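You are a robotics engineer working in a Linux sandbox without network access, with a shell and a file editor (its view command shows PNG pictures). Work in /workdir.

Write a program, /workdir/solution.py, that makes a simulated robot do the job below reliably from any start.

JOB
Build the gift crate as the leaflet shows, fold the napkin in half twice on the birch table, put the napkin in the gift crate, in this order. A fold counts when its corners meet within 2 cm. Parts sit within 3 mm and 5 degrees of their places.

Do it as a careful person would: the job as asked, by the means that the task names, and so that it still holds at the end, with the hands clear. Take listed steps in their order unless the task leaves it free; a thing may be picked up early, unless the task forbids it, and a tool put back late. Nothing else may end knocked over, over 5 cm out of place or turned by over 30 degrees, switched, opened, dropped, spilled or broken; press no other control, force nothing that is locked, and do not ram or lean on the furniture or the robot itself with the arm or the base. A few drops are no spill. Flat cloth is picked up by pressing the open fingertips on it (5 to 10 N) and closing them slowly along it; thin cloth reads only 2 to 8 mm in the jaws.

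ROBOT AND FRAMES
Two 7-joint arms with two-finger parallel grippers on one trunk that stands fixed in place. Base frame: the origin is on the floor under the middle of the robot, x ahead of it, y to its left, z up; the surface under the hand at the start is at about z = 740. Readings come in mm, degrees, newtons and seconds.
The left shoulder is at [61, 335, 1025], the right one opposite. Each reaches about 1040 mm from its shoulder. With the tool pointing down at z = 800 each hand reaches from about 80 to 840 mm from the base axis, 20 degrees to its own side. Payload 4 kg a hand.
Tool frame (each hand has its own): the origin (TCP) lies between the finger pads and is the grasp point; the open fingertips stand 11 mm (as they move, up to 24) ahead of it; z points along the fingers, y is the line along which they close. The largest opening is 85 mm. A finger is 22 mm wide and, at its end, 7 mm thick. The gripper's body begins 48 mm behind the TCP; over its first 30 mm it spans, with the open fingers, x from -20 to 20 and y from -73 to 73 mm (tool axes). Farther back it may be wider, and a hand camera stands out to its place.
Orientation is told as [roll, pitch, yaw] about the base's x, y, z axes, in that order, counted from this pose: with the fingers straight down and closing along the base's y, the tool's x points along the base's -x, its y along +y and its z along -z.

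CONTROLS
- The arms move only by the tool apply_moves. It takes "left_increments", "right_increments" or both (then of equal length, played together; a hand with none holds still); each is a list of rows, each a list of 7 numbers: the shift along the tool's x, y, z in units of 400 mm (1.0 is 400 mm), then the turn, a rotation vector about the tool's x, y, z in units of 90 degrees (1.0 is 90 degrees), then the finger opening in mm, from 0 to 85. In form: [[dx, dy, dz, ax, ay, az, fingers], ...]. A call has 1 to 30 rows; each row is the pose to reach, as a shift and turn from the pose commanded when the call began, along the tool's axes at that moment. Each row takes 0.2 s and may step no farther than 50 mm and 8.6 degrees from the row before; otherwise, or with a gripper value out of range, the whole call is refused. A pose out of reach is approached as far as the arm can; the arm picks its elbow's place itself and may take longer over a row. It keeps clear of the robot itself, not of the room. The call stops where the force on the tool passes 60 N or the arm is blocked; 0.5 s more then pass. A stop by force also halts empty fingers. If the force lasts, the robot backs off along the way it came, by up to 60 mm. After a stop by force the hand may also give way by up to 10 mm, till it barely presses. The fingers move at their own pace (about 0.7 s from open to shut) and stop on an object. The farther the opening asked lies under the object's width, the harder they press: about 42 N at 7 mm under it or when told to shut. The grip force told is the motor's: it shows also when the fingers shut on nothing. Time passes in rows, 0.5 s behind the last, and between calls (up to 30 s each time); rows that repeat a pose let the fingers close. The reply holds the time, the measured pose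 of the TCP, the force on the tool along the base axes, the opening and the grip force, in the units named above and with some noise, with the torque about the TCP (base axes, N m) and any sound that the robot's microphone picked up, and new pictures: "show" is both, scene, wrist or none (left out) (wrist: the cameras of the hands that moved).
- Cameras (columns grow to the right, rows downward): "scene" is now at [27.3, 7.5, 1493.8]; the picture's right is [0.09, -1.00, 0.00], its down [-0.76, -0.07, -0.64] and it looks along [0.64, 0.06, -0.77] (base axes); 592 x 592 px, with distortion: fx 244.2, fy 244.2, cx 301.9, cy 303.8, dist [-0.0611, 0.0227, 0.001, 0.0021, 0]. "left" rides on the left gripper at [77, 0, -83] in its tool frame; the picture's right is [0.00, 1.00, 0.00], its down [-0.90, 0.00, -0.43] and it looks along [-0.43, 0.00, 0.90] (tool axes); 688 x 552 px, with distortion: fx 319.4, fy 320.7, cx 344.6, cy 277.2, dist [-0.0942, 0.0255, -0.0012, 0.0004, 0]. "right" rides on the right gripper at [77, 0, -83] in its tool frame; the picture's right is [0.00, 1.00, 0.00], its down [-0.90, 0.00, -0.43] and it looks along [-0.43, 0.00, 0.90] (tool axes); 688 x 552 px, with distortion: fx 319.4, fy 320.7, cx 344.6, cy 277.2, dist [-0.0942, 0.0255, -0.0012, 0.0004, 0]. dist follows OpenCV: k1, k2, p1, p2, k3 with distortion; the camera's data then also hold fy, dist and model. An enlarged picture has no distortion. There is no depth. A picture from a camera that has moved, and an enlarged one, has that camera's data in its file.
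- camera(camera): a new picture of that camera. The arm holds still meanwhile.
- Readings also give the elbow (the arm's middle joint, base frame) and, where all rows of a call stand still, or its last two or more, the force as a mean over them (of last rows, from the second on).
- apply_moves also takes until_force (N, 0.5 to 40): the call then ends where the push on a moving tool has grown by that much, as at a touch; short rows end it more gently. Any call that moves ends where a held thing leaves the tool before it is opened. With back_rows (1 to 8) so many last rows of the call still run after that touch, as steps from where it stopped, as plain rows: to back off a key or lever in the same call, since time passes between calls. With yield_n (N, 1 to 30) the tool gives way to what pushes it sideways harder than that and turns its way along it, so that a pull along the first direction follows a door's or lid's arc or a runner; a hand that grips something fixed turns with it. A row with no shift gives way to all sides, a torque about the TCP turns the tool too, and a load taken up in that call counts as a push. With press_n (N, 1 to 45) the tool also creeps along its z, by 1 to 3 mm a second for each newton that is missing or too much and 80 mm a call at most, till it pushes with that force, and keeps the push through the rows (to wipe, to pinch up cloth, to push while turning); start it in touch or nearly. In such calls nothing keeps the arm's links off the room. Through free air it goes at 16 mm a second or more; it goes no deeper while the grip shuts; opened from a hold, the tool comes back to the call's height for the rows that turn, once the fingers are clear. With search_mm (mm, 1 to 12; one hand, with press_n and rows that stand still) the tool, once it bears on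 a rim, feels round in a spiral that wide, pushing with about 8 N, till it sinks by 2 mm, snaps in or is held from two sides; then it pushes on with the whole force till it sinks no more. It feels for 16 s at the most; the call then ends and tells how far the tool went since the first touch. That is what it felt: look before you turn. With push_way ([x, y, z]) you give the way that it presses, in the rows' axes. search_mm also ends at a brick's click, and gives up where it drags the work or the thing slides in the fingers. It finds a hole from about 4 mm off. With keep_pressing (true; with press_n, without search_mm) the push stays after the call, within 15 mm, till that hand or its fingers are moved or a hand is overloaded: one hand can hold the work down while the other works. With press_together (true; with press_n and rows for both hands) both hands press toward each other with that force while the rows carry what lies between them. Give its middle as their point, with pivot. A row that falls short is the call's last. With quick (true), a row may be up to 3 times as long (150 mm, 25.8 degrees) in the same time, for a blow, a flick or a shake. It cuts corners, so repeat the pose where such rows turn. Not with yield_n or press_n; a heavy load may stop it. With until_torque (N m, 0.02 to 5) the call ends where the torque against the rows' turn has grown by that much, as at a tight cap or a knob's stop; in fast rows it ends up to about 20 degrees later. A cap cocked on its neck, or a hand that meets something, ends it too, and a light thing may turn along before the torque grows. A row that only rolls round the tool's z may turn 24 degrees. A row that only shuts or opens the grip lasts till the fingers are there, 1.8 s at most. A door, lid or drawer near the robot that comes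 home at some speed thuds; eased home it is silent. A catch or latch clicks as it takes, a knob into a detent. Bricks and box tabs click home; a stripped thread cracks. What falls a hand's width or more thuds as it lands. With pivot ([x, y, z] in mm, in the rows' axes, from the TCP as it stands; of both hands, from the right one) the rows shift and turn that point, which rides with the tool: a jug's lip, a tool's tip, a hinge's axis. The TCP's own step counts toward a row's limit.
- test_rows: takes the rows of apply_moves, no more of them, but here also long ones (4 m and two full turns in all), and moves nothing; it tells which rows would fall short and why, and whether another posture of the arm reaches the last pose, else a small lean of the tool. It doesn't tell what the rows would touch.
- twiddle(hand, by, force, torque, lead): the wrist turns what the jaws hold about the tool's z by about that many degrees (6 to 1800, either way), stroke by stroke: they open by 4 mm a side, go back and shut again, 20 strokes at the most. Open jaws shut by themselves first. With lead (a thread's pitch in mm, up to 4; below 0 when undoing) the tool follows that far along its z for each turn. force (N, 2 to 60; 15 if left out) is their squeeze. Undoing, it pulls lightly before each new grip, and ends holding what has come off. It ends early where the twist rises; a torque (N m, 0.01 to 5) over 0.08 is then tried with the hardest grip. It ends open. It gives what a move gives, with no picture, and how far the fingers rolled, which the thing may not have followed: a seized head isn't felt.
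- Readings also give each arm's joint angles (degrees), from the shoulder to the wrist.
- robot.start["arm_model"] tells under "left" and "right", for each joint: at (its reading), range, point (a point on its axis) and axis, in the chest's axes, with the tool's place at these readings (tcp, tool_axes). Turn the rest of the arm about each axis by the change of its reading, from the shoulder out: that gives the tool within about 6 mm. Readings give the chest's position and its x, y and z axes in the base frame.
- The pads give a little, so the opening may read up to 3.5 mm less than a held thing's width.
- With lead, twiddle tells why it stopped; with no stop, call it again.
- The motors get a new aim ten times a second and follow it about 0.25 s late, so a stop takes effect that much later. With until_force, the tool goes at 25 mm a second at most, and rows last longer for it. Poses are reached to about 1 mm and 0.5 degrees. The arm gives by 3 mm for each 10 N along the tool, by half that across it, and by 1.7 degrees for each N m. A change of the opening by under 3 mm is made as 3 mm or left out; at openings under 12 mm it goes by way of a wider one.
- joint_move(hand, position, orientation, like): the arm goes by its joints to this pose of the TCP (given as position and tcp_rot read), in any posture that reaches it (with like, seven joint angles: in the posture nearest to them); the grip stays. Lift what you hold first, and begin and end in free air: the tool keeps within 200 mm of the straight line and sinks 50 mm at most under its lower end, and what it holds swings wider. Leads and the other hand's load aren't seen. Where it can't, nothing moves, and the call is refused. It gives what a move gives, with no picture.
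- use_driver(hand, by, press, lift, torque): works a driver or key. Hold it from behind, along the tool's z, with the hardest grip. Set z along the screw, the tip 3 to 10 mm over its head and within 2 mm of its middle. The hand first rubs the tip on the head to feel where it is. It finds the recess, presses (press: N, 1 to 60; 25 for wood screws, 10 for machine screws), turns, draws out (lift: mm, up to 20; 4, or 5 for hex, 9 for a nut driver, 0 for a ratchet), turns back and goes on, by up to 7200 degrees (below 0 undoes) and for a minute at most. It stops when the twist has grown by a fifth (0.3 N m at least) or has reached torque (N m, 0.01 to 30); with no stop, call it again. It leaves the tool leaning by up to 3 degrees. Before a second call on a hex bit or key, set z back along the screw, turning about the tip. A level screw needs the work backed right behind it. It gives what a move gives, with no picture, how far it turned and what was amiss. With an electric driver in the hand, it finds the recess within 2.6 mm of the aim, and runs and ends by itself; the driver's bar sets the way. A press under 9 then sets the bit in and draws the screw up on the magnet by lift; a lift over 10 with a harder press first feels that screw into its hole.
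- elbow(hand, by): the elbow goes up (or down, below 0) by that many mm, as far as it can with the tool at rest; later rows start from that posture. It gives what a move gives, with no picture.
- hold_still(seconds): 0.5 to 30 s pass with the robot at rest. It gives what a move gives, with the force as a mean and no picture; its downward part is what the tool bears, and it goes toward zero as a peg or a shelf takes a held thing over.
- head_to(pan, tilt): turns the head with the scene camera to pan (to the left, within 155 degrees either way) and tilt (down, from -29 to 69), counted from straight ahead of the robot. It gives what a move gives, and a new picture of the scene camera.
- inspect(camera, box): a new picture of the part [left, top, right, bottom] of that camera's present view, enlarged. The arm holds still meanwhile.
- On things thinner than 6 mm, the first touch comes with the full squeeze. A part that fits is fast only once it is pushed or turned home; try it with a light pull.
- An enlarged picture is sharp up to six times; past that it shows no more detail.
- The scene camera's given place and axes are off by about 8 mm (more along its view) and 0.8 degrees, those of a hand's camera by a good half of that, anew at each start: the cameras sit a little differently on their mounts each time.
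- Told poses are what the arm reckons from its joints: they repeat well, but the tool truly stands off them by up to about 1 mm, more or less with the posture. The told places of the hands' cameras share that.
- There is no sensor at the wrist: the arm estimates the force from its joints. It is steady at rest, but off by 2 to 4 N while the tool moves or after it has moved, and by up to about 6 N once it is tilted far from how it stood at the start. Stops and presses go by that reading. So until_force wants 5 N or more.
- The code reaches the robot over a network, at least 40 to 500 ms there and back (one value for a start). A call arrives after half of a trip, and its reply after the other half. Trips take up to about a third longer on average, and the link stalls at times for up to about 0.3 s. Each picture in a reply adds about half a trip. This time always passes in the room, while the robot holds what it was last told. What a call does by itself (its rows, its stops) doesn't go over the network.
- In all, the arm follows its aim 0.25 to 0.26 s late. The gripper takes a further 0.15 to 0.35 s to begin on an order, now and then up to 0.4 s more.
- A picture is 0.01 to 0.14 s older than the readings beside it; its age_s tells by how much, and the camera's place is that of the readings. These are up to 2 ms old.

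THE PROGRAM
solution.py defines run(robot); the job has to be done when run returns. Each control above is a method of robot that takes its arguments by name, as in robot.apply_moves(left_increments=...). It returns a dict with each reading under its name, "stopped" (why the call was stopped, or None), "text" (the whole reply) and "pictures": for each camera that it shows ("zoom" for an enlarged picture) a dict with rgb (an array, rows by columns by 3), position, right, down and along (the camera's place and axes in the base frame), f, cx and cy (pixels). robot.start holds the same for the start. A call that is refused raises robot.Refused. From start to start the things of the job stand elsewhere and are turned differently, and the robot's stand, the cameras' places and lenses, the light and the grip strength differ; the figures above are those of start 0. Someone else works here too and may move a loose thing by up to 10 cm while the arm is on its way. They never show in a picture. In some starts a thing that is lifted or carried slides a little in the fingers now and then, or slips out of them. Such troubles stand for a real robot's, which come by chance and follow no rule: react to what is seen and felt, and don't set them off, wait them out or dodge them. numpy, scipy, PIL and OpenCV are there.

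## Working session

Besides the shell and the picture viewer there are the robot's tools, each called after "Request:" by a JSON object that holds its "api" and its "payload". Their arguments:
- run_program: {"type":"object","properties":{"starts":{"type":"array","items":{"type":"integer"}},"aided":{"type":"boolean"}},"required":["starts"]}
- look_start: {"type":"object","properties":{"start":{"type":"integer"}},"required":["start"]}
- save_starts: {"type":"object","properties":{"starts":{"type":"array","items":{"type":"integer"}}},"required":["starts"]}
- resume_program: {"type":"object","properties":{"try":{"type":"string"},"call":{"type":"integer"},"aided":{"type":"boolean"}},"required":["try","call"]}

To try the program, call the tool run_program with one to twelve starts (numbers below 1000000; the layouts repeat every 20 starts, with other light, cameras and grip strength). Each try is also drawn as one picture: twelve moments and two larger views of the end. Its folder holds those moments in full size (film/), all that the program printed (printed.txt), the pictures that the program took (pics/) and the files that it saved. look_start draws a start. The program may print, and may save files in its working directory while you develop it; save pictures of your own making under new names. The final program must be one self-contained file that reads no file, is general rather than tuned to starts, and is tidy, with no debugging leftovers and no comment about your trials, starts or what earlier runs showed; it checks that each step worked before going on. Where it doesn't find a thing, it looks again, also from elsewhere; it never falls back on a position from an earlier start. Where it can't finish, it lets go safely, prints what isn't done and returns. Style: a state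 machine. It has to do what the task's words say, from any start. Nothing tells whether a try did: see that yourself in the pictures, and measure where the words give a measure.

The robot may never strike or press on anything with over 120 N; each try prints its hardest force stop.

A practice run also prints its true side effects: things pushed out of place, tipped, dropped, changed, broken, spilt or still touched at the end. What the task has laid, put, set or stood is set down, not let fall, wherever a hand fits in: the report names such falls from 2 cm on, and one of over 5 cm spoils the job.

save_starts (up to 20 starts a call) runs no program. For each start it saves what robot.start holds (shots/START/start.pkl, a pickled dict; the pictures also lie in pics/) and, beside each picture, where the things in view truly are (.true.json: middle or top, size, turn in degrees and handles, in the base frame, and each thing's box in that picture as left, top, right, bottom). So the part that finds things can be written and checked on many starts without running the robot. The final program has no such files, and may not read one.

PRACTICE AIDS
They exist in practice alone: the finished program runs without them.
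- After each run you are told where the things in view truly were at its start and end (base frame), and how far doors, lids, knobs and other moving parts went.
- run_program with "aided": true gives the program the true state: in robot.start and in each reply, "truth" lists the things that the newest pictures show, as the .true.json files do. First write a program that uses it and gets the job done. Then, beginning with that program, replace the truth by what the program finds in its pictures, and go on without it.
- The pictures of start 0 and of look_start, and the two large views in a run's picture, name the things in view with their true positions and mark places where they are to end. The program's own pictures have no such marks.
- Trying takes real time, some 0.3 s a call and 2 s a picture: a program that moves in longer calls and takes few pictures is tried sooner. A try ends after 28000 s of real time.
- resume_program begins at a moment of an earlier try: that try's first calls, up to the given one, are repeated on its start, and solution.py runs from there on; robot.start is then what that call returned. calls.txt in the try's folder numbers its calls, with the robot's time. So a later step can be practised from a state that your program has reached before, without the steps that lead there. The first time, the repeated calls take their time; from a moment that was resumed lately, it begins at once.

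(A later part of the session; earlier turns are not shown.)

```bash
cd /workdir; cat src/a_core.py src/d_cloth.py
```

```text
"""Builds the gift crate, folds the napkin twice on the table and lays it in the crate.

Lengths are in mm and angles in degrees, in the base frame unless said otherwise.
"""
import collections
import itertools

import cv2
import numpy as np
from scipy import ndimage, optimize, stats
from scipy.spatial.transform import Rotation

UP = np.array([0.0, 0.0, 1.0])
TOOL_DOWN = np.diag([-1.0, 1.0, -1.0])
BIRCH_TINTS = np.array([0.13, -0.26])


class Trouble(Exception):
    """The job cannot be carried on."""


class Interrupted(Exception):
    """A move through free air was stopped: the hand met something or lost what it held."""


# ---------------------------------------------------------------- geometry

def unit(v):
    v = np.asarray(v, float)
    return v / np.linalg.norm(v, axis=-1, keepdims=True)


def dist(a, b):
    return float(np.linalg.norm(np.asarray(a, float) - np.asarray(b, float)))


def heading(yaw):
    return np.array([np.cos(np.radians(yaw)), np.sin(np.radians(yaw)), 0.0])


def yaw_of(v):
    return float(np.degrees(np.arctan2(v[1], v[0])))


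def nearest_turn(angle, to, period=360.0):
    """The angle, give or take whole periods, that lies nearest to another."""
    return to + (angle - to + period / 2) % period - period / 2


def at_height(p, z):
    return np.array([p[0], p[1], z], float)


def turn(axis, angle):
    return Rotation.from_rotvec(unit(axis) * angle, degrees=True).as_matrix()


def tool_axes(yaw, lean=0.0):
    """Fingers down and turned by yaw; a lean above 0 tips the hand toward its camera's side."""
    return turn(UP, yaw) @ turn([0, 1, 0], -lean) @ TOOL_DOWN


def fingertip_reach(opening):
    """How far the fingertips stand ahead of the TCP."""
    return float(np.interp(opening, [0, 14, 26, 40, 60, 85], [24.0, 24.4, 23.9, 22.4, 18.8, 11.0]))


# ---------------------------------------------------------------- pictures

class View:
    """A picture with its camera, set right by the mount's error (shift, rotation vector) and the colour cast."""

    def __init__(self, picture, mount=np.zeros(6), cast=np.zeros(2)):
        self.picture, self.cast = picture, cast
        self.rgb = np.asarray(picture["rgb"])
        self.height, self.width = self.rgb.shape[:2]
        self.set_mount(mount)
        self.focal = np.array([picture["f"], picture.get("fy", picture["f"])], float)
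        self.centre = np.array([picture["cx"], picture["cy"]], float) - 0.5
        self.distortion = np.array(picture.get("dist", np.zeros(5)), float)
        self.smooth = cv2.GaussianBlur(self.rgb.astype(np.float32), (0, 0), 0.8)

    def set_mount(self, mount):
        told = np.column_stack([self.picture[k] for k in ("right", "down", "along")])
        self.position = np.asarray(self.picture["position"], float) + told @ mount[:3]
        self.axes = told @ Rotation.from_rotvec(mount[3:], degrees=True).as_matrix()

    def _distort(self, x, y):
        k1, k2, p1, p2, k3 = self.distortion
        r2 = x * x + y * y
        gain = 1 + r2 * (k1 + r2 * (k2 + r2 * k3))
        return (x * gain + 2 * p1 * x * y + p2 * (r2 + 2 * x * x),
                y * gain + p1 * (r2 + 2 * y * y) + 2 * p2 * x * y)

    def project(self, points):
        local = (np.asarray(points, float) - self.position) @ self.axes
        depth = np.maximum(local[..., 2], 1.0)
        x, y = self._distort(np.clip(local[..., 0] / depth, -9, 9), np.clip(local[..., 1] / depth, -9, 9))
        return np.stack([x, y], -1) * self.focal + self.centre

    def ray(self, pixels):
        seen = (np.asarray(pixels, float) - self.centre) / self.focal
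        ideal = seen.copy()
        for _ in range(12):
            ideal += seen - np.stack(self._distort(ideal[..., 0], ideal[..., 1]), -1)
        return unit(np.concatenate([ideal, np.ones_like(ideal[..., :1])], -1) @ self.axes.T)

    def on_level(self, pixels, z):
        rays = self.ray(pixels)
        return self.position + rays * ((z - self.position[2]) / rays[..., 2:])

    def shows(self, points, margin=2):
        px = self.project(points)
        return ((px[..., 0] >= margin) & (px[..., 0] < self.width - margin)
                & (px[..., 1] >= margin) & (px[..., 1] < self.height - margin))

    def mm_per_pixel(self, point):
        return dist(point, self.position) / self.focal[0]

    def colours(self, points):
        return sample(self.smooth, self.project(points))

    def tints(self, points):
        """Red and blue against green, as log ratios: shade hardly changes them."""
        colours = self.colours(points)
        red, green, blue = np.moveaxis(np.log(colours + 8.0), -1, 0)
        cut_off = 0.12 * ramp(colours[..., 0], 235, 252) * ramp(red - green, 0.1, 0.25)
        return red - green + cut_off - self.cast[0], blue - green - self.cast[1]

    def outline_fit(self, points, tangents, shifts, faint):
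        """How well (up to 1) a model outline lies on the picture's edges, for each shift in pixels.

        faint is the relative step in colour per pixel that counts as half an edge.
        """
        pixels = self.project(points)
        along = unit(self.project(points + 0.1 * tangents) - pixels)
        at = pixels + shifts[..., None, :]
        level = np.linalg.norm(sample(self.smooth, at), axis=-1) + 20
        edge, clutter = (np.linalg.norm(sample(self.smooth, at + d / 2) - sample(self.smooth, at - d / 2), axis=-1)
                         for d in (along[:, ::-1] * [1, -1], along))
        return ((edge - clutter) / (edge + clutter + faint * level)).mean(-1)


def square_of_shifts(span, step):
    steps = np.arange(-span, span + step / 2, step)
    return np.stack(np.meshgrid(steps, steps, indexing="ij"), -1)


def sample(image, pixels):
    shape = pixels.shape[:-1]
    flat = pixels.astype(np.float32).reshape(-1, 2)
    flat = np.pad(flat, ((0, -len(flat) % 1024), (0, 0))).reshape(-1, 1024, 2)
    found = cv2.remap(image, flat, None, cv2.INTER_LINEAR, borderMode=cv2.BORDER_REPLICATE)
    return found.reshape(-1, *image.shape[2:])[:int(np.prod(shape))].reshape(*shape, *image.shape[2:])


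def ramp(values, zero, one):
    return np.clip((values - zero) / (one - zero), 0, 1)


class Grid:
    """A level raster in space: rows run along x, columns along y."""

    def __init__(self, low, high, z, step):
        self.low, self.z, self.step = np.array(low[:2], float), z, step
        x, y = np.meshgrid(np.arange(low[0], high[0], step), np.arange(low[1], high[1], step), indexing="ij")
        self.points = np.stack([x, y, np.full_like(x, z, dtype=float)], -1)
        self.shape = x.shape

    def point(self, cells):
        xy = self.low + np.asarray(cells, float) * self.step
        return np.concatenate([xy, np.full_like(xy[..., :1], self.z)], -1)

    def cell(self, points):
        return (np.asarray(points, float)[..., :2] - self.low) / self.step

    def read(self, image, points):
        return ndimage.map_coordinates(image, np.moveaxis(self.cell(points), -1, 0), order=1)


def colour_cast(view, bare):
    """The tints that a camera gives to white, judged by the table round a bare spot."""
    return view.cast + np.median(view.tints(Grid(bare - 75, bare + 75, bare[2], 5).points), (1, 2)) - BIRCH_TINTS


def peak(scores):
    """Place of the highest score in a 2D array, between its cells."""
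    best = np.array(np.unravel_index(np.argmax(scores), scores.shape))
    place = best.astype(float)
    for axis, step in enumerate(np.eye(2, dtype=int)):
        if 0 < best[axis] < scores.shape[axis] - 1:
            a, b, c = (scores[tuple(best + k * step)] for k in (-1, 0, 1))
            place[axis] += 0.5 * (a - c) / min(a - 2 * b + c, -1e-9)
    return place


# ---------------------------------------------------------------- arms

class Hand:
    """One arm with its gripper and camera. A pose is a pair: the TCP's position and the tool's axes."""

    def __init__(self, robot, side):
        self.robot, self.side = robot, side
        self.sign = 1 if side == "left" else -1
        self.shoulder = np.array(robot.start["arm_model"][side]["point"][1]) + robot.start["chest position"]
        self.mount, self.cast = np.zeros(6), np.zeros(2)
        self.note(robot.start)
        self.opening = min(self.width, 85.0)

    def note(self, reply):
        self.position = np.array(reply[self.side + "_position"], float)
        self.axes = Rotation.from_euler("xyz", reply[self.side + "_tcp_rot"], degrees=True).as_matrix() @ TOOL_DOWN
        self.width = reply[self.side + "_grip_width"]
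        self.joints = reply[self.side + "_joint angles"]
        self.stopped = reply["stopped"]
        self.reply = reply

    @property
    def pose(self):
        return self.position, self.axes

    @property
    def tip(self):
        return self.position + self.axes[:, 2] * fingertip_reach(self.opening)

    def wrist_yaw(self, axes):
        """Yaw, counted within the range that this arm's wrist turns through."""
        return nearest_turn(yaw_of(axes[:, 1]) - 90, 140 * self.sign)

    def reaches(self, position, axes):
        wrist = position - 309.5 * axes[:, 2]
        bend = self.sign * (self.wrist_yaw(axes) - yaw_of(wrist - self.shoulder))
        return 256 < dist(wrist, self.shoulder) < 720 and 5 < bend < 325

    def within_reach(self, point, axes, ahead=24.0):
        """The pose with this point so far ahead of the TCP, leaning and turned as far as the arm needs it."""
        bend = self.sign * (self.wrist_yaw(axes) - yaw_of(point - self.shoulder))
        axes = turn(UP, self.sign * (np.clip(bend, 8, 322) - bend)) @ axes
        hinge = np.cross(UP, self.shoulder - point)
        for lean in sorted(np.arange(-55, 56), key=abs):
            leaning = turn(hinge, lean) @ axes
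            if 265 < dist(point - (309.5 + ahead) * leaning[:, 2], self.shoulder) < 712:
                return point - ahead * leaning[:, 2], leaning
        raise Trouble("a place is out of reach")

    def passable(self, position, axes):
        """The pose, raised if the arm cannot fold so far, and drawn in if it cannot stretch so far."""
        wrist = position - 309.5 * axes[:, 2] - self.shoulder
        out = np.linalg.norm(wrist[:2])
        if np.linalg.norm(wrist) < 255:
            position = position + UP * (np.sqrt(255 ** 2 - out ** 2) - wrist[2])
        elif np.linalg.norm(wrist) > 722:
            position = position - unit(at_height(wrist, 0)) * (out - np.sqrt(722 ** 2 - wrist[2] ** 2))
        return position, axes

    def way(self, start, end):
        """The straight way between two poses, as a function of its share, and the angle turned on it."""
        spin = self.wrist_yaw(end[1]) - self.wrist_yaw(start[1])
        rest = Rotation.from_matrix(start[1].T @ turn(UP, -spin) @ end[1]).as_rotvec(degrees=True)

        def pose_at(share):
            return (start[0] + (end[0] - start[0]) * share,
                    turn(UP, spin * share) @ start[1] @ Rotation.from_rotvec(rest * share, degrees=True).as_matrix())

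        return pose_at, abs(spin) + np.linalg.norm(rest)

    def path(self, stops, step=40.0, swing=8.0):
        """Poses along straight ways from here through the stops; the wrist turns as its range allows."""
        poses = [self.pose]
        for stop in stops:
            pose_at, angle = self.way(poses[-1], stop)
            count = int(np.ceil(max(dist(stop[0], poses[-1][0]) / step, angle / swing) - 1e-3))
            poses += [pose_at(share) for share in np.linspace(0, 1, count + 1)[1:]]
        return poses[1:] or poses

    def row(self, pose):
        shift = self.axes.T @ (pose[0] - self.position) / 400
        spin = Rotation.from_matrix(self.axes.T @ pose[1]).as_rotvec(degrees=True) / 90
        return [float(v) for v in (*shift, *spin, self.opening)]

    def command(self, poses, **options):
        self.note(self.robot.apply_moves(**{self.side + "_increments": [self.row(pose) for pose in poses]}, **options))

    def go(self, *stops, opening=None, step=40.0):
        """Through free air by way of the stops."""
        if opening is not None:
            self.opening = opening
        poses = [self.passable(*pose) for pose in self.path(stops, step)]
        while poses:
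            chunk, poses = poses[:14], poses[14:]
            self.command(self.path(chunk, 49.0, 8.5)[:30])
            if self.stopped:
                raise Interrupted(self.stopped)
            if dist(self.position, chunk[-1][0]) > 12 or dist(self.axes, chunk[-1][1]) > 0.15:
                raise Interrupted("the arm fell short")

    def feel(self, position, axes, force=6.0, step=2.5):
        """Slowly toward a pose, until the hand meets something. Tells whether it did."""
        self.command(self.path([(position, axes)], max(step, dist(position, self.position) / 30)), until_force=force)
        return bool(self.stopped)

    def settle(self, position, axes):
        """Small corrections until the pose is met closely."""
        for _ in range(4):
            off = np.degrees(Rotation.from_matrix(self.axes.T @ axes).magnitude())
            if dist(self.position[:2], position[:2]) + 1.8 * off < 0.7 and abs(self.position[2] - position[2]) < 1.5:
                break
            self.go((position, axes))

    def rise(self, z, step=40.0):
        if self.position[2] < z - 3:
            self.go((at_height(self.position, z), self.axes), step=step)

    def grip(self, opening):
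        self.opening = opening
        self.command([self.pose] * 3)

    def take_posture(self, position, yaw):
        """Goes to a pose with the elbow up and out, and the wrist's range centred as planned."""
        bearing = yaw_of(position - self.shoulder) * self.sign
        like = [-bearing - 20, 25, -30, 95, 15, 62, float(np.clip(165 + bearing - self.sign * yaw, -170, 170))]
        self.note(self.robot.joint_move(hand=self.side, position=[float(v) for v in position],
                                        orientation=[0.0, 0.0, float(nearest_turn(yaw, 0))], like=like))

    def look(self):
        return View(_seen(self.robot.camera(camera=self.side))["pictures"][self.side], self.mount, self.cast)

    def look_closer(self, view, points, margin):
        """An enlarged picture round the points, with a margin in pixels."""
        pixels, size = view.project(points), np.array([view.width, view.height], float)
        low, high = pixels.min(0) - margin, pixels.max(0) + margin
        half = size / 2 * np.clip(((high - low) / size).max(), 1 / 6, 1)
        middle = np.clip((low + high) / 2, half, size - half)
        box = [int(round(v)) for v in (*(middle - half), *(middle + half))]
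        return View(self.robot.inspect(camera=self.side, box=box)["pictures"]["zoom"], self.mount, self.cast)


def command_all(poses, **options):
    """Plays the poses of one or both hands, given by hand, in one call."""
    robot = next(iter(poses)).robot
    reply = robot.apply_moves(**{hand.side + "_increments": [hand.row(pose) for pose in own]
                                 for hand, own in poses.items()}, **options)
    for hand in poses:
        hand.note(reply)
    return reply["stopped"]


def go_together(hands, stops, step):
    """Moves the hands in step; each stop holds a pose for each of them."""
    stops = list(stops)
    while stops:
        poses, last = {hand: [] for hand in hands}, [hand.pose for hand in hands]
        while stops:
            ways = [hand.way(start, end) for hand, start, end in zip(hands, last, stops[0])]
            count = int(np.ceil(max(max(dist(start[0], end[0]) / step, angle / 7, 0.1)
                                    for start, end, (_, angle) in zip(last, stops[0], ways))))
            shares = np.linspace(0, 1, count + 1)[1:31 - len(poses[hands[0]])]
            for hand, (pose_at, _) in zip(hands, ways):
                poses[hand] += [pose_at(share) for share in shares]
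            if len(shares) < count:
                break
            last = stops.pop(0)
        if command_all(poses):
            raise Interrupted(hands[0].stopped)
        if any(dist(hand.position, poses[hand][-1][0]) > 12 for hand in hands):
            raise Interrupted("an arm fell short")


# ---------------------------------------------------------------- seeing the napkin

FIELD, STRIPE = 32.5, 7.5       # the check has 8 by 8 yellow fields and white stripes; two stripes are hems
HALF_SIDE = 152.0               # of the napkin as it lies on the table
TRAY_SIZE, TRAY_HEIGHT = np.array([170.0, 200.0]), 16.0


def yellow(view, points):
    """How surely (0 to 1) the points show the napkin's yellow fields."""
    red, blue = view.tints(points)
    return ramp(blue, -0.38, -0.6) * ramp(red, 0.55, 0.45) * view.shows(points)


def table_edge(view, inside, outward, length):
    """How far outward from a point on the table its edge lies: the sharpest drop in brightness."""
    steps = np.arange(0, length, 1.0)
    points = inside + steps[:, None, None] * outward + np.arange(-70, 70, 4.0)[:, None] * np.cross(UP, outward)
    green = view.colours(points)[..., 1]
    drops = np.median((green[:-6] - green[6:]) * view.shows(points[6:]), 1)
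    return float(steps[np.argmax(ndimage.gaussian_filter1d(drops, 1.5))] + 3)


class Tray:
    def __init__(self, middle, yaw):
        self.middle, self.yaw = np.array(middle, float), float(yaw)

    def gap_to(self, points):
        """From the rim outward; below 0 inside."""
        beyond = abs((np.asarray(points) - self.middle) @ turn(UP, self.yaw))[..., :2] - TRAY_SIZE / 2
        return np.linalg.norm(np.maximum(beyond, 0), axis=-1) + np.minimum(beyond.max(-1), 0)


def find_tray(view, about, reach):
    """The tray, full or empty, by its rim against the wood, and the fit (up to 1)."""
    grid = Grid(about - reach - 150, about + reach + 150, about[2], 1.5)
    blue = view.tints(grid.points)[1]
    wood = ramp(blue, -0.06, -0.16) * ramp(blue, -0.62, -0.5) * view.shows(grid.points)
    other = (1 - wood) * view.shows(grid.points)
    shares = np.linspace(-0.8, 0.8, 14)[:, None]
    near = np.linalg.norm(grid.points - about, axis=-1) <= reach
    best = (-1.0, None)
    for yaw in np.arange(-45, 45, 1.5):
        outward = np.repeat([heading(yaw + side)[:2] for side in range(0, 360, 90)], len(shares), 0)
        rim = (outward @ turn(UP, yaw)[:2, :2] + np.tile(shares, (4, 1)) * (outward @ turn(UP, yaw - 90)[:2, :2]))
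        rim = rim * TRAY_SIZE / 2 @ turn(UP, -yaw)[:2, :2]
        fits = near * (slid_mean(other, (rim - 2.5 * outward) / grid.step)
                       + slid_mean(wood, (rim + 3.5 * outward) / grid.step) - 1)
        if fits.max() > best[0]:
            best = (float(fits.max()), Tray(grid.point(peak(fits)), yaw))
    return best[1], best[0]


class Cloth:
    """The napkin in a picture, taken to lie level. The outline runs round its yellow fields."""

    def __init__(self, view, grid, allowed):
        self.view, self.grid = view, grid
        self.yellow = yellow(view, grid.points) * allowed
        fields = ndimage.binary_opening(self.yellow > 0.5, iterations=2).astype(np.uint8)
        disc = cv2.getStructuringElement(cv2.MORPH_ELLIPSE, (int(24 / grid.step) | 1,) * 2)
        joined = cv2.morphologyEx(fields, cv2.MORPH_CLOSE, disc, borderValue=0)
        contours = cv2.findContours(joined, cv2.RETR_EXTERNAL, cv2.CHAIN_APPROX_NONE)[0]
        contour = max(contours, key=cv2.contourArea, default=np.zeros((1, 1, 2), np.int32))
        self.mask = cv2.fillPoly(np.zeros_like(fields), [contour], 1) > 0
        self.depth = (ndimage.distance_transform_edt(self.mask) - ndimage.distance_transform_edt(~self.mask)) * grid.step
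        self.area = self.mask.sum() * grid.step ** 2
        self.middle = grid.points[self.mask].mean(0)
        self.yaw = self.weave()
        self.ahead, self.aside = heading(self.yaw), heading(self.yaw + 90)
        _, _, boxes, middles = cv2.connectedComponentsWithStats(fields * self.mask, connectivity=4)
        sizes = boxes[:, cv2.CC_STAT_AREA] * (grid.step / FIELD) ** 2
        self.fields = self.lattice(grid.point(middles[(sizes > 0.5) & (sizes < 1.3), ::-1]))
        self.count = int(np.isfinite(self.fields[..., 0]).sum())

    def weave(self):
        """The yaw, within 45 degrees of 0, along which the stripes run."""
        along_x, along_y = np.gradient(ndimage.gaussian_filter(self.yellow, 2 / self.grid.step))
        slopes = (along_x + 1j * along_y)[self.mask]
        return float(np.degrees(np.angle((slopes ** 4 / (abs(slopes) ** 2 + 1e-9)).sum())) / 4)

    def lattice(self, middles):
        """The fields' middles in rows (away from the robot) and columns (to its left); NaN where none fits in."""
        best = {}
        for first in np.argsort(np.linalg.norm(middles - self.middle, axis=1))[:6]:
            found, queue = {(0, 0): first}, [(0, 0)]
            for row, column in queue:
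                for more_rows, more_columns in ((1, 0), (-1, 0), (0, 1), (0, -1)):
                    cell = (row + more_rows, column + more_columns)
                    expected = middles[found[row, column]] + 38 * (more_rows * self.ahead + more_columns * self.aside)
                    gaps = np.linalg.norm(middles - expected, axis=1)
                    if cell not in found and gaps.min() < 11 and gaps.argmin() not in found.values():
                        found[cell] = gaps.argmin()
                        queue.append(cell)
            best = max(best, found, key=len)
        fields = np.full((41, 41, 3), np.nan)
        for (row, column), k in best.items():
            fields[row + 20, column + 20] = middles[k]
        seen = np.isfinite(fields[..., 0])
        return fields[seen.sum(1) >= 3][:, seen.sum(0) >= 2]

    def farthest(self, yaw, inset, least_x=0.0):
        """Of the points that lie so far inside the outline, the farthest in a direction."""
        points = self.grid.points[self.depth >= min(inset, self.depth.max())]
        points = points[points[:, 0] >= min(least_x, points[:, 0].max())]
        return points[np.argmax(points @ heading(yaw))]

    def profile(self, image, point, way, steps, half_width):
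        """An image's values along a strip, row by row."""
        aside = np.linspace(-half_width, half_width, 9)[:, None, None] * np.cross(UP, way)
        return self.grid.read(image.astype(np.float32), point + aside + steps[:, None] * way)

    def border(self, point, outward, half_width=14.0):
        """Where the outline lies, seen from a point in the given direction."""
        steps = np.arange(-60, 340, 0.5)
        inside = self.profile(self.mask, point, outward, steps, half_width) > 0.5
        return point + outward * np.percentile(np.where(inside, steps, steps[0]).max(1), 65)

    def size(self, way):
        return dist(self.border(self.middle, way, 40), self.border(self.middle, -way, 40))

    def stripe(self, point, across, reach=19.0):
        """The middle of the white stripe that lies nearest to a point, across the given direction."""
        steps = np.arange(-reach - 6, reach + 6, 0.5)
        white = 1 - np.median(self.profile(self.yellow, point, across, steps, 11), 0)
        rough = steps[np.argmax(ndimage.gaussian_filter1d(white, 5) * (abs(steps) <= reach))]
        return point + across * np.average(steps, weights=white * (abs(steps - rough) < 7) + 1e-9)

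    def to_hem(self, way):
        """Of a direction and its opposite, the one in which the napkin ends with a white stripe."""
        def whiteness(outward):
            starts = self.middle + np.linspace(-0.3, 0.3, 9)[:, None] * np.cross(UP, way) * self.size(np.cross(UP, way))
            edges = np.array([self.border(start, outward, 5) for start in starts])
            return np.median(self.view.tints(edges + outward * 5)[1] - self.view.tints(edges + outward * 14)[1])

        dbg('hem', way, whiteness(way), whiteness(-way))
        return max((way, -way), key=whiteness)

    def still_shows_in(self, view):
        """Whether the napkin lies where it did, as far as another picture shows."""
        points, depth = self.grid.points[::3, ::3], self.depth[::3, ::3]
        brightness, blue = view.colours(points)[..., 0], view.tints(points)[1]
        clear = view.shows(points) & (unit(view.position - points)[..., 2] > 0.6) & (depth > -50)
        clear &= brightness > 0.45 * np.percentile(np.append(brightness[clear], 0), 90)
        wood = np.percentile(np.append(blue[clear & (depth < -14)], -0.2), 70)
        bare = ndimage.binary_opening(clear & (blue > wood - 0.07), np.ones((6, 6))) & (depth > 10)
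        stray = ndimage.binary_opening(clear & (yellow(view, points) > 0.5), np.ones((3, 3))) & (depth < -14)
        dbg('still', bare.sum(), stray.sum())
        return bare.sum() + stray.sum() < 25
```

```bash
cd /workdir; cat src/f_build.py
```

```text
# ---------------------------------------------------------------- building the crate

SLAT_OPENING = 26.0     # the open fingers fit between two slats in a row
GRIP_DEPTH = 7.5        # how far the fingertips reach down a slat's sides
GRIP_OFFSET = 18.0      # from the slat's middle toward the camera, which then sees a hole
LEAST_GRIP = 5.0        # the jaws read at least this much with a slat between them
CARRY_HEIGHT = 112.0    # of the TCP over the table: a held slat passes over the pegs

# Where the right hand looks for things from, as (x, y, height over the table); the first two mostly show all.
STATIONS = [(450, -380, 320), (430, -100, 320), (380, -560, 320), (620, -430, 330), (330, -200, 320), (420, 120, 320)]


def planned_hold(colour, offset, lean):
    """A slat in the tool's frame, gripped off its middle and with the hand leaning along it."""
    along, down = turn([0, 1, 0], lean)[:, [0, 2]].T
    middle = fingertip_reach(SLAT_WIDTH) * UP + down * (11 * abs(along[2]) - GRIP_DEPTH) - along * offset
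    return Slat(colour, [middle + along * HOLE_SPAN / 2 * end for end in (-1, 1)])


def pose_for(slat, hold):
    """The tool's pose at which a slat held that way lies at the given place."""
    axes = slat.axes() @ hold.axes(-UP).T
    return slat.middle - axes @ hold.middle, axes


def raised(pose, by):
    return pose[0] + UP * by, pose[1]


class Builder:
    """The states that build the crate with the right hand. Each returns the state that follows."""

    def __init__(self, work, then):
        self.work, self.hand, self.then = work, work.right, then
        self.step = 0           # slats in place
        self.loose = []         # slats seen lying about
        self.strays = []        # those of them that have come to lie where none was before
        self.blocked = []       # points beside which the fingers did not get down
        self.slat = self.hold = self.grasp = self.opening = self.place = None
        self.misses = 0

    @property
    def colour(self):
        return LEAFLET[self.step][0]

    def built(self):
        return [self.work.crate.place_of(step) for step in range(self.step)]

    def travel(self, pose, opening=None):
        balls = HAND_BALLS
        if self.hold:
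            balls = np.vstack([balls, np.column_stack([np.linspace(*self.hold.holes, 7), np.full(7, 16.0)])])
        self.work.travel(self.hand, pose, self.work.table_z + CARRY_HEIGHT, opening, balls)

    def look_from(self, station):
        x, y, height = station
        self.travel((np.array([x, y, self.work.table_z + height], float), tool_axes(-90)), 85)
        return self.hand.look()

    def note_slats(self, view):
        """Adds the slats in a view to those known; of two sightings the more complete one is kept."""
        grid = Grid((150, -750), (900, 350), self.work.table_z + 15, 2.5)
        for slat in find_slats(view, grid, self.built()):
            twins = [other for other in self.loose if slat.matches(other)]
            if not twins or dist(*slat.holes) > dist(*twins[0].holes) + 8:
                self.loose = [k for k in self.loose if k not in twins] + [slat]

    def get_to_know(self):
        """Finds the slats, sets the hand's camera right by their holes, and finds the leaflet."""
        work, views = self.work, []
        self.loose = []
        self.hand.cast = colour_cast(self.look_from(STATIONS[-1]), np.array([410, 205, work.table_z]))
        for station in STATIONS:
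            views.append(self.look_from(station))
            self.note_slats(views[-1])
            if len(views) >= 2 and len(self.loose) >= 6:
                stand, fit = find_stand(views, work.table_z)
                if fit > 0.5:
                    break
        else:
            raise Trouble("the slats or the leaflet were not found")
        work.stand = stand
        middle = np.median([slat.middle for slat in self.loose], 0)
        for yaw, lean, shift in ((-90, 20, (20, 40, 125)), (-130, -22, (30, 0, 175)), (-180, 0, (0, 0, 145)),
                                 (-20, 0, (0, 0, 165)), (-90, 0, (20, 20, 145))):
            self.travel((middle + shift, tool_axes(yaw, lean)))
            views.append(self.hand.look())
        mount, holes = calibrate(views[-5:], self.loose)
        dbg('mount', mount, len(holes), np.median(holes[:, 2]), 'stand', work.stand.corner, fit, self.hand.cast)
        if len(holes) < 8:
            return self.get_to_know
        self.hand.mount = mount
        work.table_z = float(np.median(holes[:, 2])) - SLAT_HEIGHT - BOARD_HEIGHT
        self.loose = []
        for view in views[:-5]:
            view.set_mount(mount)
            self.note_slats(view)
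        work.stand, _ = find_stand(views[:-5], work.table_z)
        work.locate_crate(self.hand, 0, -90, views[1:2])
        return self.choose_slat

    def survey(self):
        """Looks for the loose slats anew."""
        before, self.loose, self.blocked = self.loose, [], []
        for station in STATIONS:
            self.note_slats(self.look_from(station))
            if len(self.loose) >= len(LEAFLET) - self.step and any(k.colour == self.colour for k in self.loose):
                break
        if not any(slat.colour == self.colour for slat in self.loose):
            raise Trouble(f"no loose {self.colour} slat was found")
        self.strays = [slat for slat in self.loose if not any(slat.matches(other) for other in before)]
        return self.choose_slat

    def best_grasp(self, slat, room=None):
        """The cheapest way to take a slat, as (cost, slat with its second hole on the camera's side, hold).

        room tells how far the nearest other thing lies from the fingers' middle, for a slat and a place along it.
        """
        best = (np.inf, None, None)
        for way, offset, lean in itertools.product((slat, slat.reversed()),
                                                   (GRIP_OFFSET, 32, 0, -35, 60, -70, 85, -90, 110, -110),
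                                                   (0, 12, -12, 20, -20, 28, -28, -36)):
            hold = planned_hold(slat.colour, offset, lean)
            position, axes = pose_for(way, hold)
            cost = abs(offset - GRIP_OFFSET) / 40 + abs(lean) / 10 + 4 * (not self.fit_to_place(hold))
            cost += abs(self.hand.wrist_yaw(axes) + 110) / 200
            cost += sum(8 * max(0.0, 1 - dist(way.points(offset)[:2], spot[:2]) / 130) for spot in self.blocked)
            tried = any(dist(way.points(offset)[:2], spot[:2]) < 25 for spot in self.blocked)
            if tried or cost >= best[0] or not self.hand.reaches(position, axes):
                continue
            cost += max(0.0, 14 - self.work.stand.gap_to_hand(position, axes)) * 1.5
            if self.work.crate.covers(position + axes @ [77, 0, -83], 35) and lean > 12:
                cost += 6
            if room:
                cost += np.interp(room(way, offset), [0, 18, 23], [30, 2, 0])
            if cost < best[0]:
                best = (cost, way, hold)
        return best

    @staticmethod
    def fit_to_place(hold):
        """Whether a slat held this way can be measured and threaded onto the pegs."""
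        return 5 < -hold.middle[0] < 55 and abs(hold.along[2]) < 0.16 and hold.middle[2] < 26

    def choose_slat(self):
        """Chooses the easiest slat of the colour that the leaflet asks for next. Strays go first: they lie on top."""
        fitting = [slat for slat in self.loose if slat.colour == self.colour]
        fitting = [slat for slat in fitting if slat in self.strays] or fitting
        if not fitting:
            return self.survey
        middle = np.median([slat.middle for slat in self.loose], 0)
        plans = [(self.best_grasp(slat), slat) for slat in fitting]
        (cost, way, _), chosen = min(plans, key=lambda plan: plan[0][0] + dist(plan[1].middle, middle) / 200)
        if way is None:
            raise Trouble("a slat lies out of reach")
        self.loose.remove(chosen)
        self.slat = way
        return self.inspect_slat

    def look_at_slat(self, aside, height):
        """A picture from above the slat, as low as the arm and the leaflet allow, and the slat in it."""
        axes = tool_axes(yaw_of(self.slat.along) + 180)
        shifts = np.array([1, -1, 0.5, -0.5, 0]) * aside * np.sign(self.slat.axes()[0, 1] + 1e-6)
        for distance, shift in itertools.product(height + np.arange(0, 200, 20), shifts):
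            pose = self.hand.within_reach(self.slat.points(0.0, shift), axes, distance)
            if self.work.stand.gap_to_hand(*pose) > 18:
                break
        self.travel(pose, 80)
        view = self.hand.look()
        grid = Grid(self.slat.middle - 190, self.slat.middle + 190, self.slat.middle[2], 1.5)
        near = [slat for slat in find_slats(view, grid, self.built(), [self.colour])
                if self.slat.gap_to(slat.holes).mean() < 20]
        seen = min(near, key=lambda slat: self.slat.gap_to(slat.holes).mean(), default=None)
        if seen and dist(seen.middle, self.slat.middle) > 10:
            self.slat, self.blocked = seen if seen.along @ self.slat.along > 0 else seen.reversed(), []
        return view, seen

    def inspect_slat(self):
        """Measures the chosen slat from two sides and plans the grasp."""
        tries = self.work.visits["inspect_slat"]
        sightings = [self.look_at_slat(55 * (-1) ** tries, 145), self.look_at_slat(0, 100 + 10 * tries)]
        slat = all(rough for _, rough in sightings) and measure_slat(sightings)
        if not slat:
            dbg('not measured', [r and r.holes for _, r in sightings])
            return self.search_round_slat if any(rough for _, rough in sightings) else self.survey
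        return self.plan_grasp(slat, [sightings[1][0]])

    def search_round(self, point):
        """Looks at a place from four sides, for a slat that lies askew or on its edge."""
        views = []
        for yaw, roll in ((-90, -25), (-90, 25), (-180, 25), (-180, -25)):
            for share in (1, 0.5, 0, -0.5):
                pose = self.hand.within_reach(point, turn(heading(yaw), roll * share) @ tool_axes(yaw), 220)
                if self.work.stand.gap_to_hand(*pose) > 25:
                    break
            self.travel(pose, 85)
            views.append(self.hand.look())
        grid = Grid(point - 210, point + 210, self.work.table_z, 2.5)
        slat = find_stray_slat(views, grid, self.colour, self.built() + self.loose)
        dbg('stray', slat and slat.holes.ravel(), ts(self.work.robot, slat))
        if slat and dist(slat.middle[:2], point[:2]) > 130:
            self.slat = slat
            return self.inspect_slat
        return self.plan_grasp(slat, views) if slat else self.survey

    def search_round_slat(self):
        return self.search_round(self.slat.middle)

    def search_crate(self):
        return self.search_round(self.work.crate.middle + UP * 20)

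    def plan_grasp(self, slat, views):
        """Chooses where to grip a slat, and how wide to open, by the room beside it."""
        crate = self.work.crate
        grid = Grid(slat.middle - 150, slat.middle + 150, slat.middle[2], 1.0)
        taken = np.min([np.maximum(paint(view, grid.points, "purple"), paint(view, grid.points, "orange"))
                        for view in views], 0) > 0.5
        taken &= slat.middle[2] < self.work.table_z + BOARD_HEIGHT + SLAT_HEIGHT * 1.5
        taken = ndimage.binary_opening(taken & (slat.gap_to(grid.points) > 2.5) & ~crate.covers(grid.points, 10),
                                       iterations=2)
        for wall in self.built():
            taken |= (wall.gap_to(grid.points) == 0) & (wall.middle[2] > slat.middle[2] - SLAT_HEIGHT / 2)
        for peg in crate.pegs():
            taken |= np.linalg.norm((grid.points - peg)[..., :2], axis=-1) < 8
        taken[0, 0] = True
        gaps = ndimage.distance_transform_edt(~taken)

        def room(way, offset):
            return grid.read(gaps, way.points(offset + np.array([-4.0, 4.0]))).min()

        cost, self.slat, self.grasp = self.best_grasp(slat, room)
        if self.slat is None:
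            raise Trouble("a slat lies out of reach")
        if cost > 20 or len(self.blocked) >= 3:
            return self.draw_slat_out
        self.opening = float(np.clip(2 * room(self.slat, -self.grasp.middle @ self.grasp.along) - 19, 19, SLAT_OPENING))
        dbg('slat', self.colour, self.slat.holes.ravel(), 'cost', cost, 'hold', self.grasp.middle, self.grasp.along, self.opening)
        return self.take_slat

    def draw_slat_out(self):
        """With the shut fingertips on a slat that is hemmed in, slides it away from the crate till its end is free."""
        hand, slat = self.hand, self.best_grasp(self.slat)[1] or self.slat
        shift = slat.along * np.sign(slat.along @ (slat.middle - self.work.crate.middle)) * 55
        axes = tool_axes(yaw_of(slat.along) + 180)
        start = hand.within_reach(slat.middle, axes)
        self.travel(raised(start, 15), 0)
        hand.feel(*raised(start, -6), 5)
        hand.command(hand.path([(hand.position + shift, hand.axes)], 5), press_n=4)
        hand.go(raised(hand.pose, 45), step=20)
        self.slat, self.blocked = Slat(slat.colour, slat.holes + shift), []
        return self.inspect_slat

    def take_slat(self):
        hand, pose = self.hand, pose_for(self.slat, self.grasp)
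        self.travel(raised(pose, 45), self.opening)
        hand.go(raised(pose, 16), step=20)
        hand.settle(*raised(pose, 16))
        hand.feel(*pose)
        dbg('down', pose[0], st(hand))
        if hand.position[2] > pose[0][2] + 3.5:
            self.blocked.append(hand.position + hand.axes[:, 2] * fingertip_reach(SLAT_OPENING))
            hand.go(raised(pose, 45))
            return self.inspect_slat
        hand.grip(0)
        dbg('grip', st(hand))
        if not LEAST_GRIP < hand.width < SLAT_WIDTH + 2.5:
            hand.grip(self.opening)
            hand.go(raised(pose, 45))
            return self.check_slat
        self.hold, self.blocked = self.grasp, []
        hand.go(raised(pose, 25), step=12)
        return self.carry_on()

    @property
    def on_edge(self):
        """Whether the held slat is gripped by its faces, as when it lay on its edge."""
        return self.hand.width < (SLAT_WIDTH + SLAT_HEIGHT) / 2

    def carry_on(self):
        return self.aim_slat if self.fit_to_place(self.hold) and not self.on_edge else self.regrip_slat

    def check_hold(self, view):
        """Measures how the slat lies in the fingers. Tells whether it is fit to be threaded."""
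        if self.hand.width < LEAST_GRIP:
            raise Interrupted("the slat has left the fingers")
        self.hold, whole = see_held_slat(view, self.hand.pose, self.hold) or (self.hold, False)
        dbg('held', self.hold.middle, self.hold.along * 100, whole)
        return whole and self.fit_to_place(self.hold)

    def regrip_slat(self):
        """Sets the slat down left of the crate, to take it again in the usual way. One on its edge is tipped over."""
        work, hand, on_edge = self.work, self.hand, self.on_edge
        if abs(self.hold.along[2]) < 0.16 and not on_edge:
            self.check_hold(hand.look())
        middle = np.array([work.stand.corner[0] - 215, work.crate.middle[1] + 225, work.table_z + SLAT_HEIGHT])
        ways = [Slat(self.colour, middle + np.outer([-1, 1], heading(yaw)) * HOLE_SPAN / 2) for yaw in (0, 180)]
        ways = [way for way in ways if hand.reaches(*pose_for(way, self.hold))
                and work.stand.gap_to_hand(*pose_for(way, self.hold)) > 14]
        if not ways:
            raise Trouble("there is no place to set a slat down")
        self.slat = min(ways, key=lambda way: abs(hand.wrist_yaw(pose_for(way, self.hold)[1]) - hand.wrist_yaw(hand.axes)))
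        position, axes = pose = pose_for(self.slat, self.hold)
        self.travel(raised(pose, 55))
        hand.go(raised(pose, 30), step=20)
        hand.feel(*raised(pose, -4))
        dbg('set down', pose[0], st(hand))
        hand.grip(SLAT_OPENING)
        self.hold = None
        if on_edge:
            hand.go(*((position + [0, aside, up], axes) for aside, up in ((0, 9), (7, 9), (26, 16))), step=2)
        hand.go(raised(hand.pose, 45), step=20)
        return self.inspect_slat

    def aim_slat(self):
        """Measures the slat and the pegs in one picture, from over the crate's middle."""
        work, hand = self.work, self.hand
        side = work.crate.place_of(self.step)
        way = min((side, side.reversed()), key=lambda way: abs(hand.wrist_yaw(pose_for(way, self.hold)[1]) + 135))
        over_middle = Slat(self.colour, way.holes - way.middle + at_height(work.crate.middle, work.table_z + 98))
        position, axes = pose_for(over_middle, planned_hold(self.colour, 0, 0))
        self.travel((position + axes[:, 0] * GRIP_OFFSET, axes))
        view = hand.look()
        if not self.check_hold(view):
            return self.regrip_slat
        near = [k for k, peg in enumerate(work.crate.pegs()) if (peg - work.crate.middle) @ way.along > 0]
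        if not work.measure_crate(hand, view, work.crate, self.step, 4, near):
            work.locate_crate(hand, self.step, hand.wrist_yaw(hand.axes))
            if dist(work.crate.place_of(self.step).holes, side.holes) > 6:
                return self.aim_slat
        self.place = work.crate.place_of(self.step)
        if self.place.along @ way.along < 0:
            self.place = self.place.reversed()
        return self.thread_slat

    def thread_slat(self):
        """Lowers the slat until the pegs' tips stand in its holes, and checks that they do."""
        hand, crate = self.hand, self.work.crate
        position, axes = pose_for(self.place, self.hold)
        if self.misses > 1:
            position = position + heading(110 * self.misses) * 1.5
        on_tips = crate.middle[2] + PEG_HEIGHT + SLAT_HEIGHT - self.place.middle[2]
        above = raised((position, axes), on_tips + 6)
        hand.go((at_height(position, max(hand.position[2], above[0][2])), axes), above, step=25)
        hand.settle(*above)
        dbg('hover', hand.position - above[0], np.degrees(Rotation.from_matrix(axes @ hand.axes.T).as_rotvec()))
        before = self.hold
        hand.feel(*raised((position, axes), on_tips - 11))
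        dbg('thread', hand.position - position, on_tips, st(hand))
        view = hand.look()
        fit_to_go_on = self.check_hold(view)
        height = hand.position[2] - position[2]
        peg = at_height(self.place.holes[1], crate.middle[2])
        in_hole = peg_in_hole(view, peg, self.place.middle[2] + height)
        dbg('in hole', in_hole)
        if fit_to_go_on and height < on_tips - 6 and abs(self.hold.along[2] - before.along[2]) < 0.045 and in_hole > 0.1:
            return self.seat_slat
        self.misses += 1
        hand.go(raised((position, axes), on_tips + 25), step=10)
        return self.aim_slat

    def seat_slat(self):
        """Lowers the slat along the pegs until it rests, and lets go."""
        hand = self.hand
        seat = at_height(hand.position, pose_for(self.place, self.hold)[0][2])
        for _ in range(3):
            hand.feel(seat - UP * 2, hand.axes, 7, 3.5)
            dbg('seat', hand.position - seat, st(hand))
            if hand.position[2] < seat[2] + 2.5:
                break
        hand.grip(SLAT_OPENING)
        self.hold = None
        hand.go(raised(hand.pose, 20), step=10)
        return self.check_slat

    def check_slat(self):
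        """Looks at the crate from above: every slat so far has to sit in its place."""
        work = self.work
        yaw = nearest_turn(yaw_of(work.crate.place_of(self.step).along), -135, 180)
        view = work.locate_crate(self.hand, self.step + 1, yaw)
        if not slat_sits(view, work.crate.place_of(self.step)):
            dbg('does not sit')
            return self.search_crate
        self.step, self.misses = self.step + 1, 0
        work.note_progress(f"{self.step} of {len(LEAFLET)} slats are in place")
        return self.choose_slat if self.step < len(LEAFLET) else self.then

    def recover(self):
        """After a stopped move: carries on with the slat if it is still held, else looks where it has gone."""
        self.work.reset_arm(self.hand)
        if self.hold and self.hand.width > LEAST_GRIP:
            return self.carry_on()
        self.hold = None
        return self.check_slat if self.work.crate else self.get_to_know
```

```bash
cd /workdir; cat dev/util.py; cat dev/uv.py; cat dev/lastpics.py; cat dev/rs; cat dev/mark; ls runs | tail -60; nproc
```

```text
def thing(r,name):
    for t in r.get('truth',[]):
        if t['name']==name and 'centre' in t: return t
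def nap(r):
    t=thing(r,'napkin')
    return None if t is None else (np.array(t['own_corners']).astype(int).tolist(),t['top_z'],t['lies_open'])
def dbg(*a):
    with open('log.txt','a') as f: print(*a,file=f)
def st(h): return f"t={h.reply['time_s']} {h.side} p={h.position} rot={h.reply[h.side+'_tcp_rot']} F={h.reply[h.side+'_ft_force']} w={h.width} q={np.round(h.joints).astype(int).tolist()} stop={h.stopped and h.stopped[:90]}"
np.set_printoptions(precision=2,suppress=True,linewidth=200)
def tc(robot):
    if 'truth' not in robot.start: return ''
    _seen(robot.camera(camera='scene')); return tl()
LAST={}
def _seen(r):
    LAST['r']=r; return r
def tl():
    t=thing(LAST['r'],'napkin')
    if t is None: return 'unseen'
    C=np.array(t['own_corners']); return f"T{C.round().astype(int).tolist()} d03={dist(C[0],C[3]):.0f} d12={dist(C[1],C[2]):.0f} all={max(dist(a,b) for a in C for b in C):.0f}"
def drive(work,state):
    try:
        while state:
            work.visits[state.__name__] += 1
            if work.visits[state.__name__] > 8: raise Trouble(f"{state.__name__} keeps failing")
            try:
                dbg('-', state.__name__); state = state()
            except Interrupted as why:
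                dbg('INTERRUPTED', why); state = state.__self__.recover
    except Trouble as trouble:
        dbg('TROUBLE',trouble)
def restore(robot,built=0):
    w=Work(robot); w.built=built
    c=thing(robot.camera(camera='scene'),'gift crate')
    S=min(SAVED,key=lambda s:dist(s['crate'][0][:2],c['centre'][:2])) if c else SAVED[0]
    w.crate=Crate(*S['crate']); w.stand=Stand(*S['stand']); f=Folder(w)
    if S['mount']:
        w.left.mount=np.array(S['mount']); w.left.cast=np.array(S['cast']); f.near_edge,f.left_edge,f.lane=S['edges']; f.tray=Tray(*S['tray'])
        w.right.mount=np.array(S['mountR']); w.right.cast=np.array(S['castR']); dbg('mount',w.right.mount,w.right.cast)
        dbg('mount L',w.left.mount); dbg('cast',w.left.cast); dbg('edges',*S['edges']); dbg('tray',f.tray.middle,f.tray.yaw)
    return w,f
def spy(robot,P,half=90):
    v=View(robot.camera(camera='scene')['pictures']['scene'])
    u,w=v.project(np.array(P,float)); u=np.clip(u,half,592-half); w=np.clip(w,half,592-half)
    robot.inspect(camera='scene',box=[int(u-half),int(w-half),int(u+half),int(w+half)])
def shake(carry,v,n=2,hold=2):
    rows=[]
    for k in range(n):
        for sg in (1,-1): rows+=[carry.poses(carry.stop+np.r_[np.array(v)*sg,0,0,0])]*hold
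    rows+=[carry.poses(carry.stop)]*4
    s=command_all(dict(zip(carry.hands,zip(*rows))),quick=True); dbg('shake',v,hold,s,[h.width for h in carry.hands],tc(carry.hands[0].robot))
def corners(robot): return np.array(thing(robot.camera(camera='scene'),'napkin')['own_corners'],float)
def unpinch(f,hands,opening,press=5):
    rows=[[0.0]*6+[float(x)] for x in (0,0,*np.arange(12,opening+1,3),opening,opening)]
    r=f.work.robot.apply_moves(**{h.side+'_increments':rows for h in hands},**({'press_n':press} if press else {}))
    for h in hands: h.note(r); h.opening=opening
def mark(robot,name): dbg('MARK',name,robot.hold_still(seconds=0.5)['time_s'])
def ts(robot,slat):
    if 'truth' not in robot.start or slat is None: return ''
    T=[t for t in LAST['r'].get('truth',[]) if t['name']==slat.colour+' slat']
    if not T: return 'unseen'
    t=min(T,key=lambda t:dist(t['centre'],slat.middle)); e=(slat.middle-UP*4.5-t['centre'])@slat.axes()
    return f"ERR {e.round(1)} dyaw {nearest_turn(yaw_of(slat.along)-t['yaw'],0,180):.1f} tilt {np.degrees(slat.along[2]):.0f}/{t['tilt']} z{t['foot_top_z']}"
# usage: uv.py run# ; corners relative to c3 as (u out, v hem, z)
exec(open('dev/off.py').read())
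import ast
for r in runs_of(*map(int,sys.argv[1].split(','))):
    if not os.path.exists(f'runs/{r}/log.txt'): continue
    out=[]; n=0
    for l in open(f'runs/{r}/log.txt'):
        key=l.split()[0] if l.strip() else ''
        if key=='VAR': out.append(l.strip().replace("'","")); continue
        if key in('TROUBLE','INTERRUPTED','int'): out.append('\n   '+l.strip()[:110]); continue
        m=re.search(r'T(\[\[.*?\]\])',l)
        if not m or key not in ('plough','patted','IN','END','dressed')+tuple(sys.argv[2:]): continue
        C=np.array(ast.literal_eval(m.group(1)),float); al=max(dist(a,b) for a in C for b in C)
        lab=key[:3]+(' '+l.split()[1] if key=='plough' else '')
        if al>250:
            d=[C[0]-C[3],C[1]-C[2]]; out.append(f"\n   {lab} half "+' '.join(f'{x[0]:.0f},{x[1]:.0f},{x[2]:.0f}' for x in d)); continue
        yaw=tcrate(run_start(r)).yaw if C[:,2].min()>750.5 and C[:,1].mean()<150 else 0
        yaw=nearest_turn(yaw,0,90) if yaw else 0
        D=(C-C[3])@turn(UP,yaw); out.append(f"\n   {lab} "+' | '.join(f'{x[1]:.0f},{-x[0]:.0f},{x[2]:.0f}' for x in D[:3])+f'  ={al:.0f}')
    print(r[4:],''.join(out).replace('-0,','0,'))
# usage: lastpics.py run# "z-2 z-1 l-4 r-1 ..." cols width
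exec(open('dev/off.py').read())
ims=[]; W=int(sys.argv[4]) if len(sys.argv)>4 else 480
for r in runs_of(*map(int,sys.argv[1].split(','))):
    if len(sys.argv)>5 and r.split('start')[1] not in sys.argv[5].split(): continue
    for k in sys.argv[2].split():
        P=pics(r,dict(z='zoom',l='left',r='right',s='scene')[k[0]])
        try: im=Image.open(P[int(k[1:])]).convert('RGB')
        except IndexError: ims.append(np.zeros((5,5,3))); continue
        im=np.array(im.resize((W,int(W*im.height/im.width)))); cv2.putText(im,r[4:]+' '+k,(4,14),0,0.5,(255,255,255)); ims.append(im)
save('v/a.png',tile(ims,int(sys.argv[3])))
# usage: rs eN runs "assignments"
cd /workdir; (cat dev/layouts.py dev/lib38.py $(ls dev/lib5*.py) dev/$1.py; echo "$3") > dev/evar.py; bash dev/mk evar $2
cd /workdir; for d in runs/$(printf %03d $1)_*; do echo -n "$d: "; grep MARK $d/log.txt | while read a n t; do echo -n "$n=$(awk -v t=$t '$2+0<=t+0.051 {c=$1} END {print c}' $d/calls.txt) "; done; echo; done
111_start199
112_start200
112_start201
112_start202
112_start203
112_start206
112_start207
112_start210
112_start211
112_start212
112_start213
112_start217
112_start219
113_start220
113_start221
113_start222
113_start223
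113_start224
113_start225
113_start226
113_start227
113_start228
113_start229
113_start230
113_start231
114_start228
115_start228
116_start228
117_start228
118_start228
119_start228
120_start228
121_start228
122_start232
122_start233
122_start234
122_start235
122_start236
122_start237
122_start238
122_start239
122_start240
122_start241
122_start242
122_start243
123_start245
123_start246
123_start252
123_start260
124_start245
124_start246
124_start247
124_start248
124_start249
124_start260
125_start260
126_start260
127_start228
128_start228
129_start228
2
```

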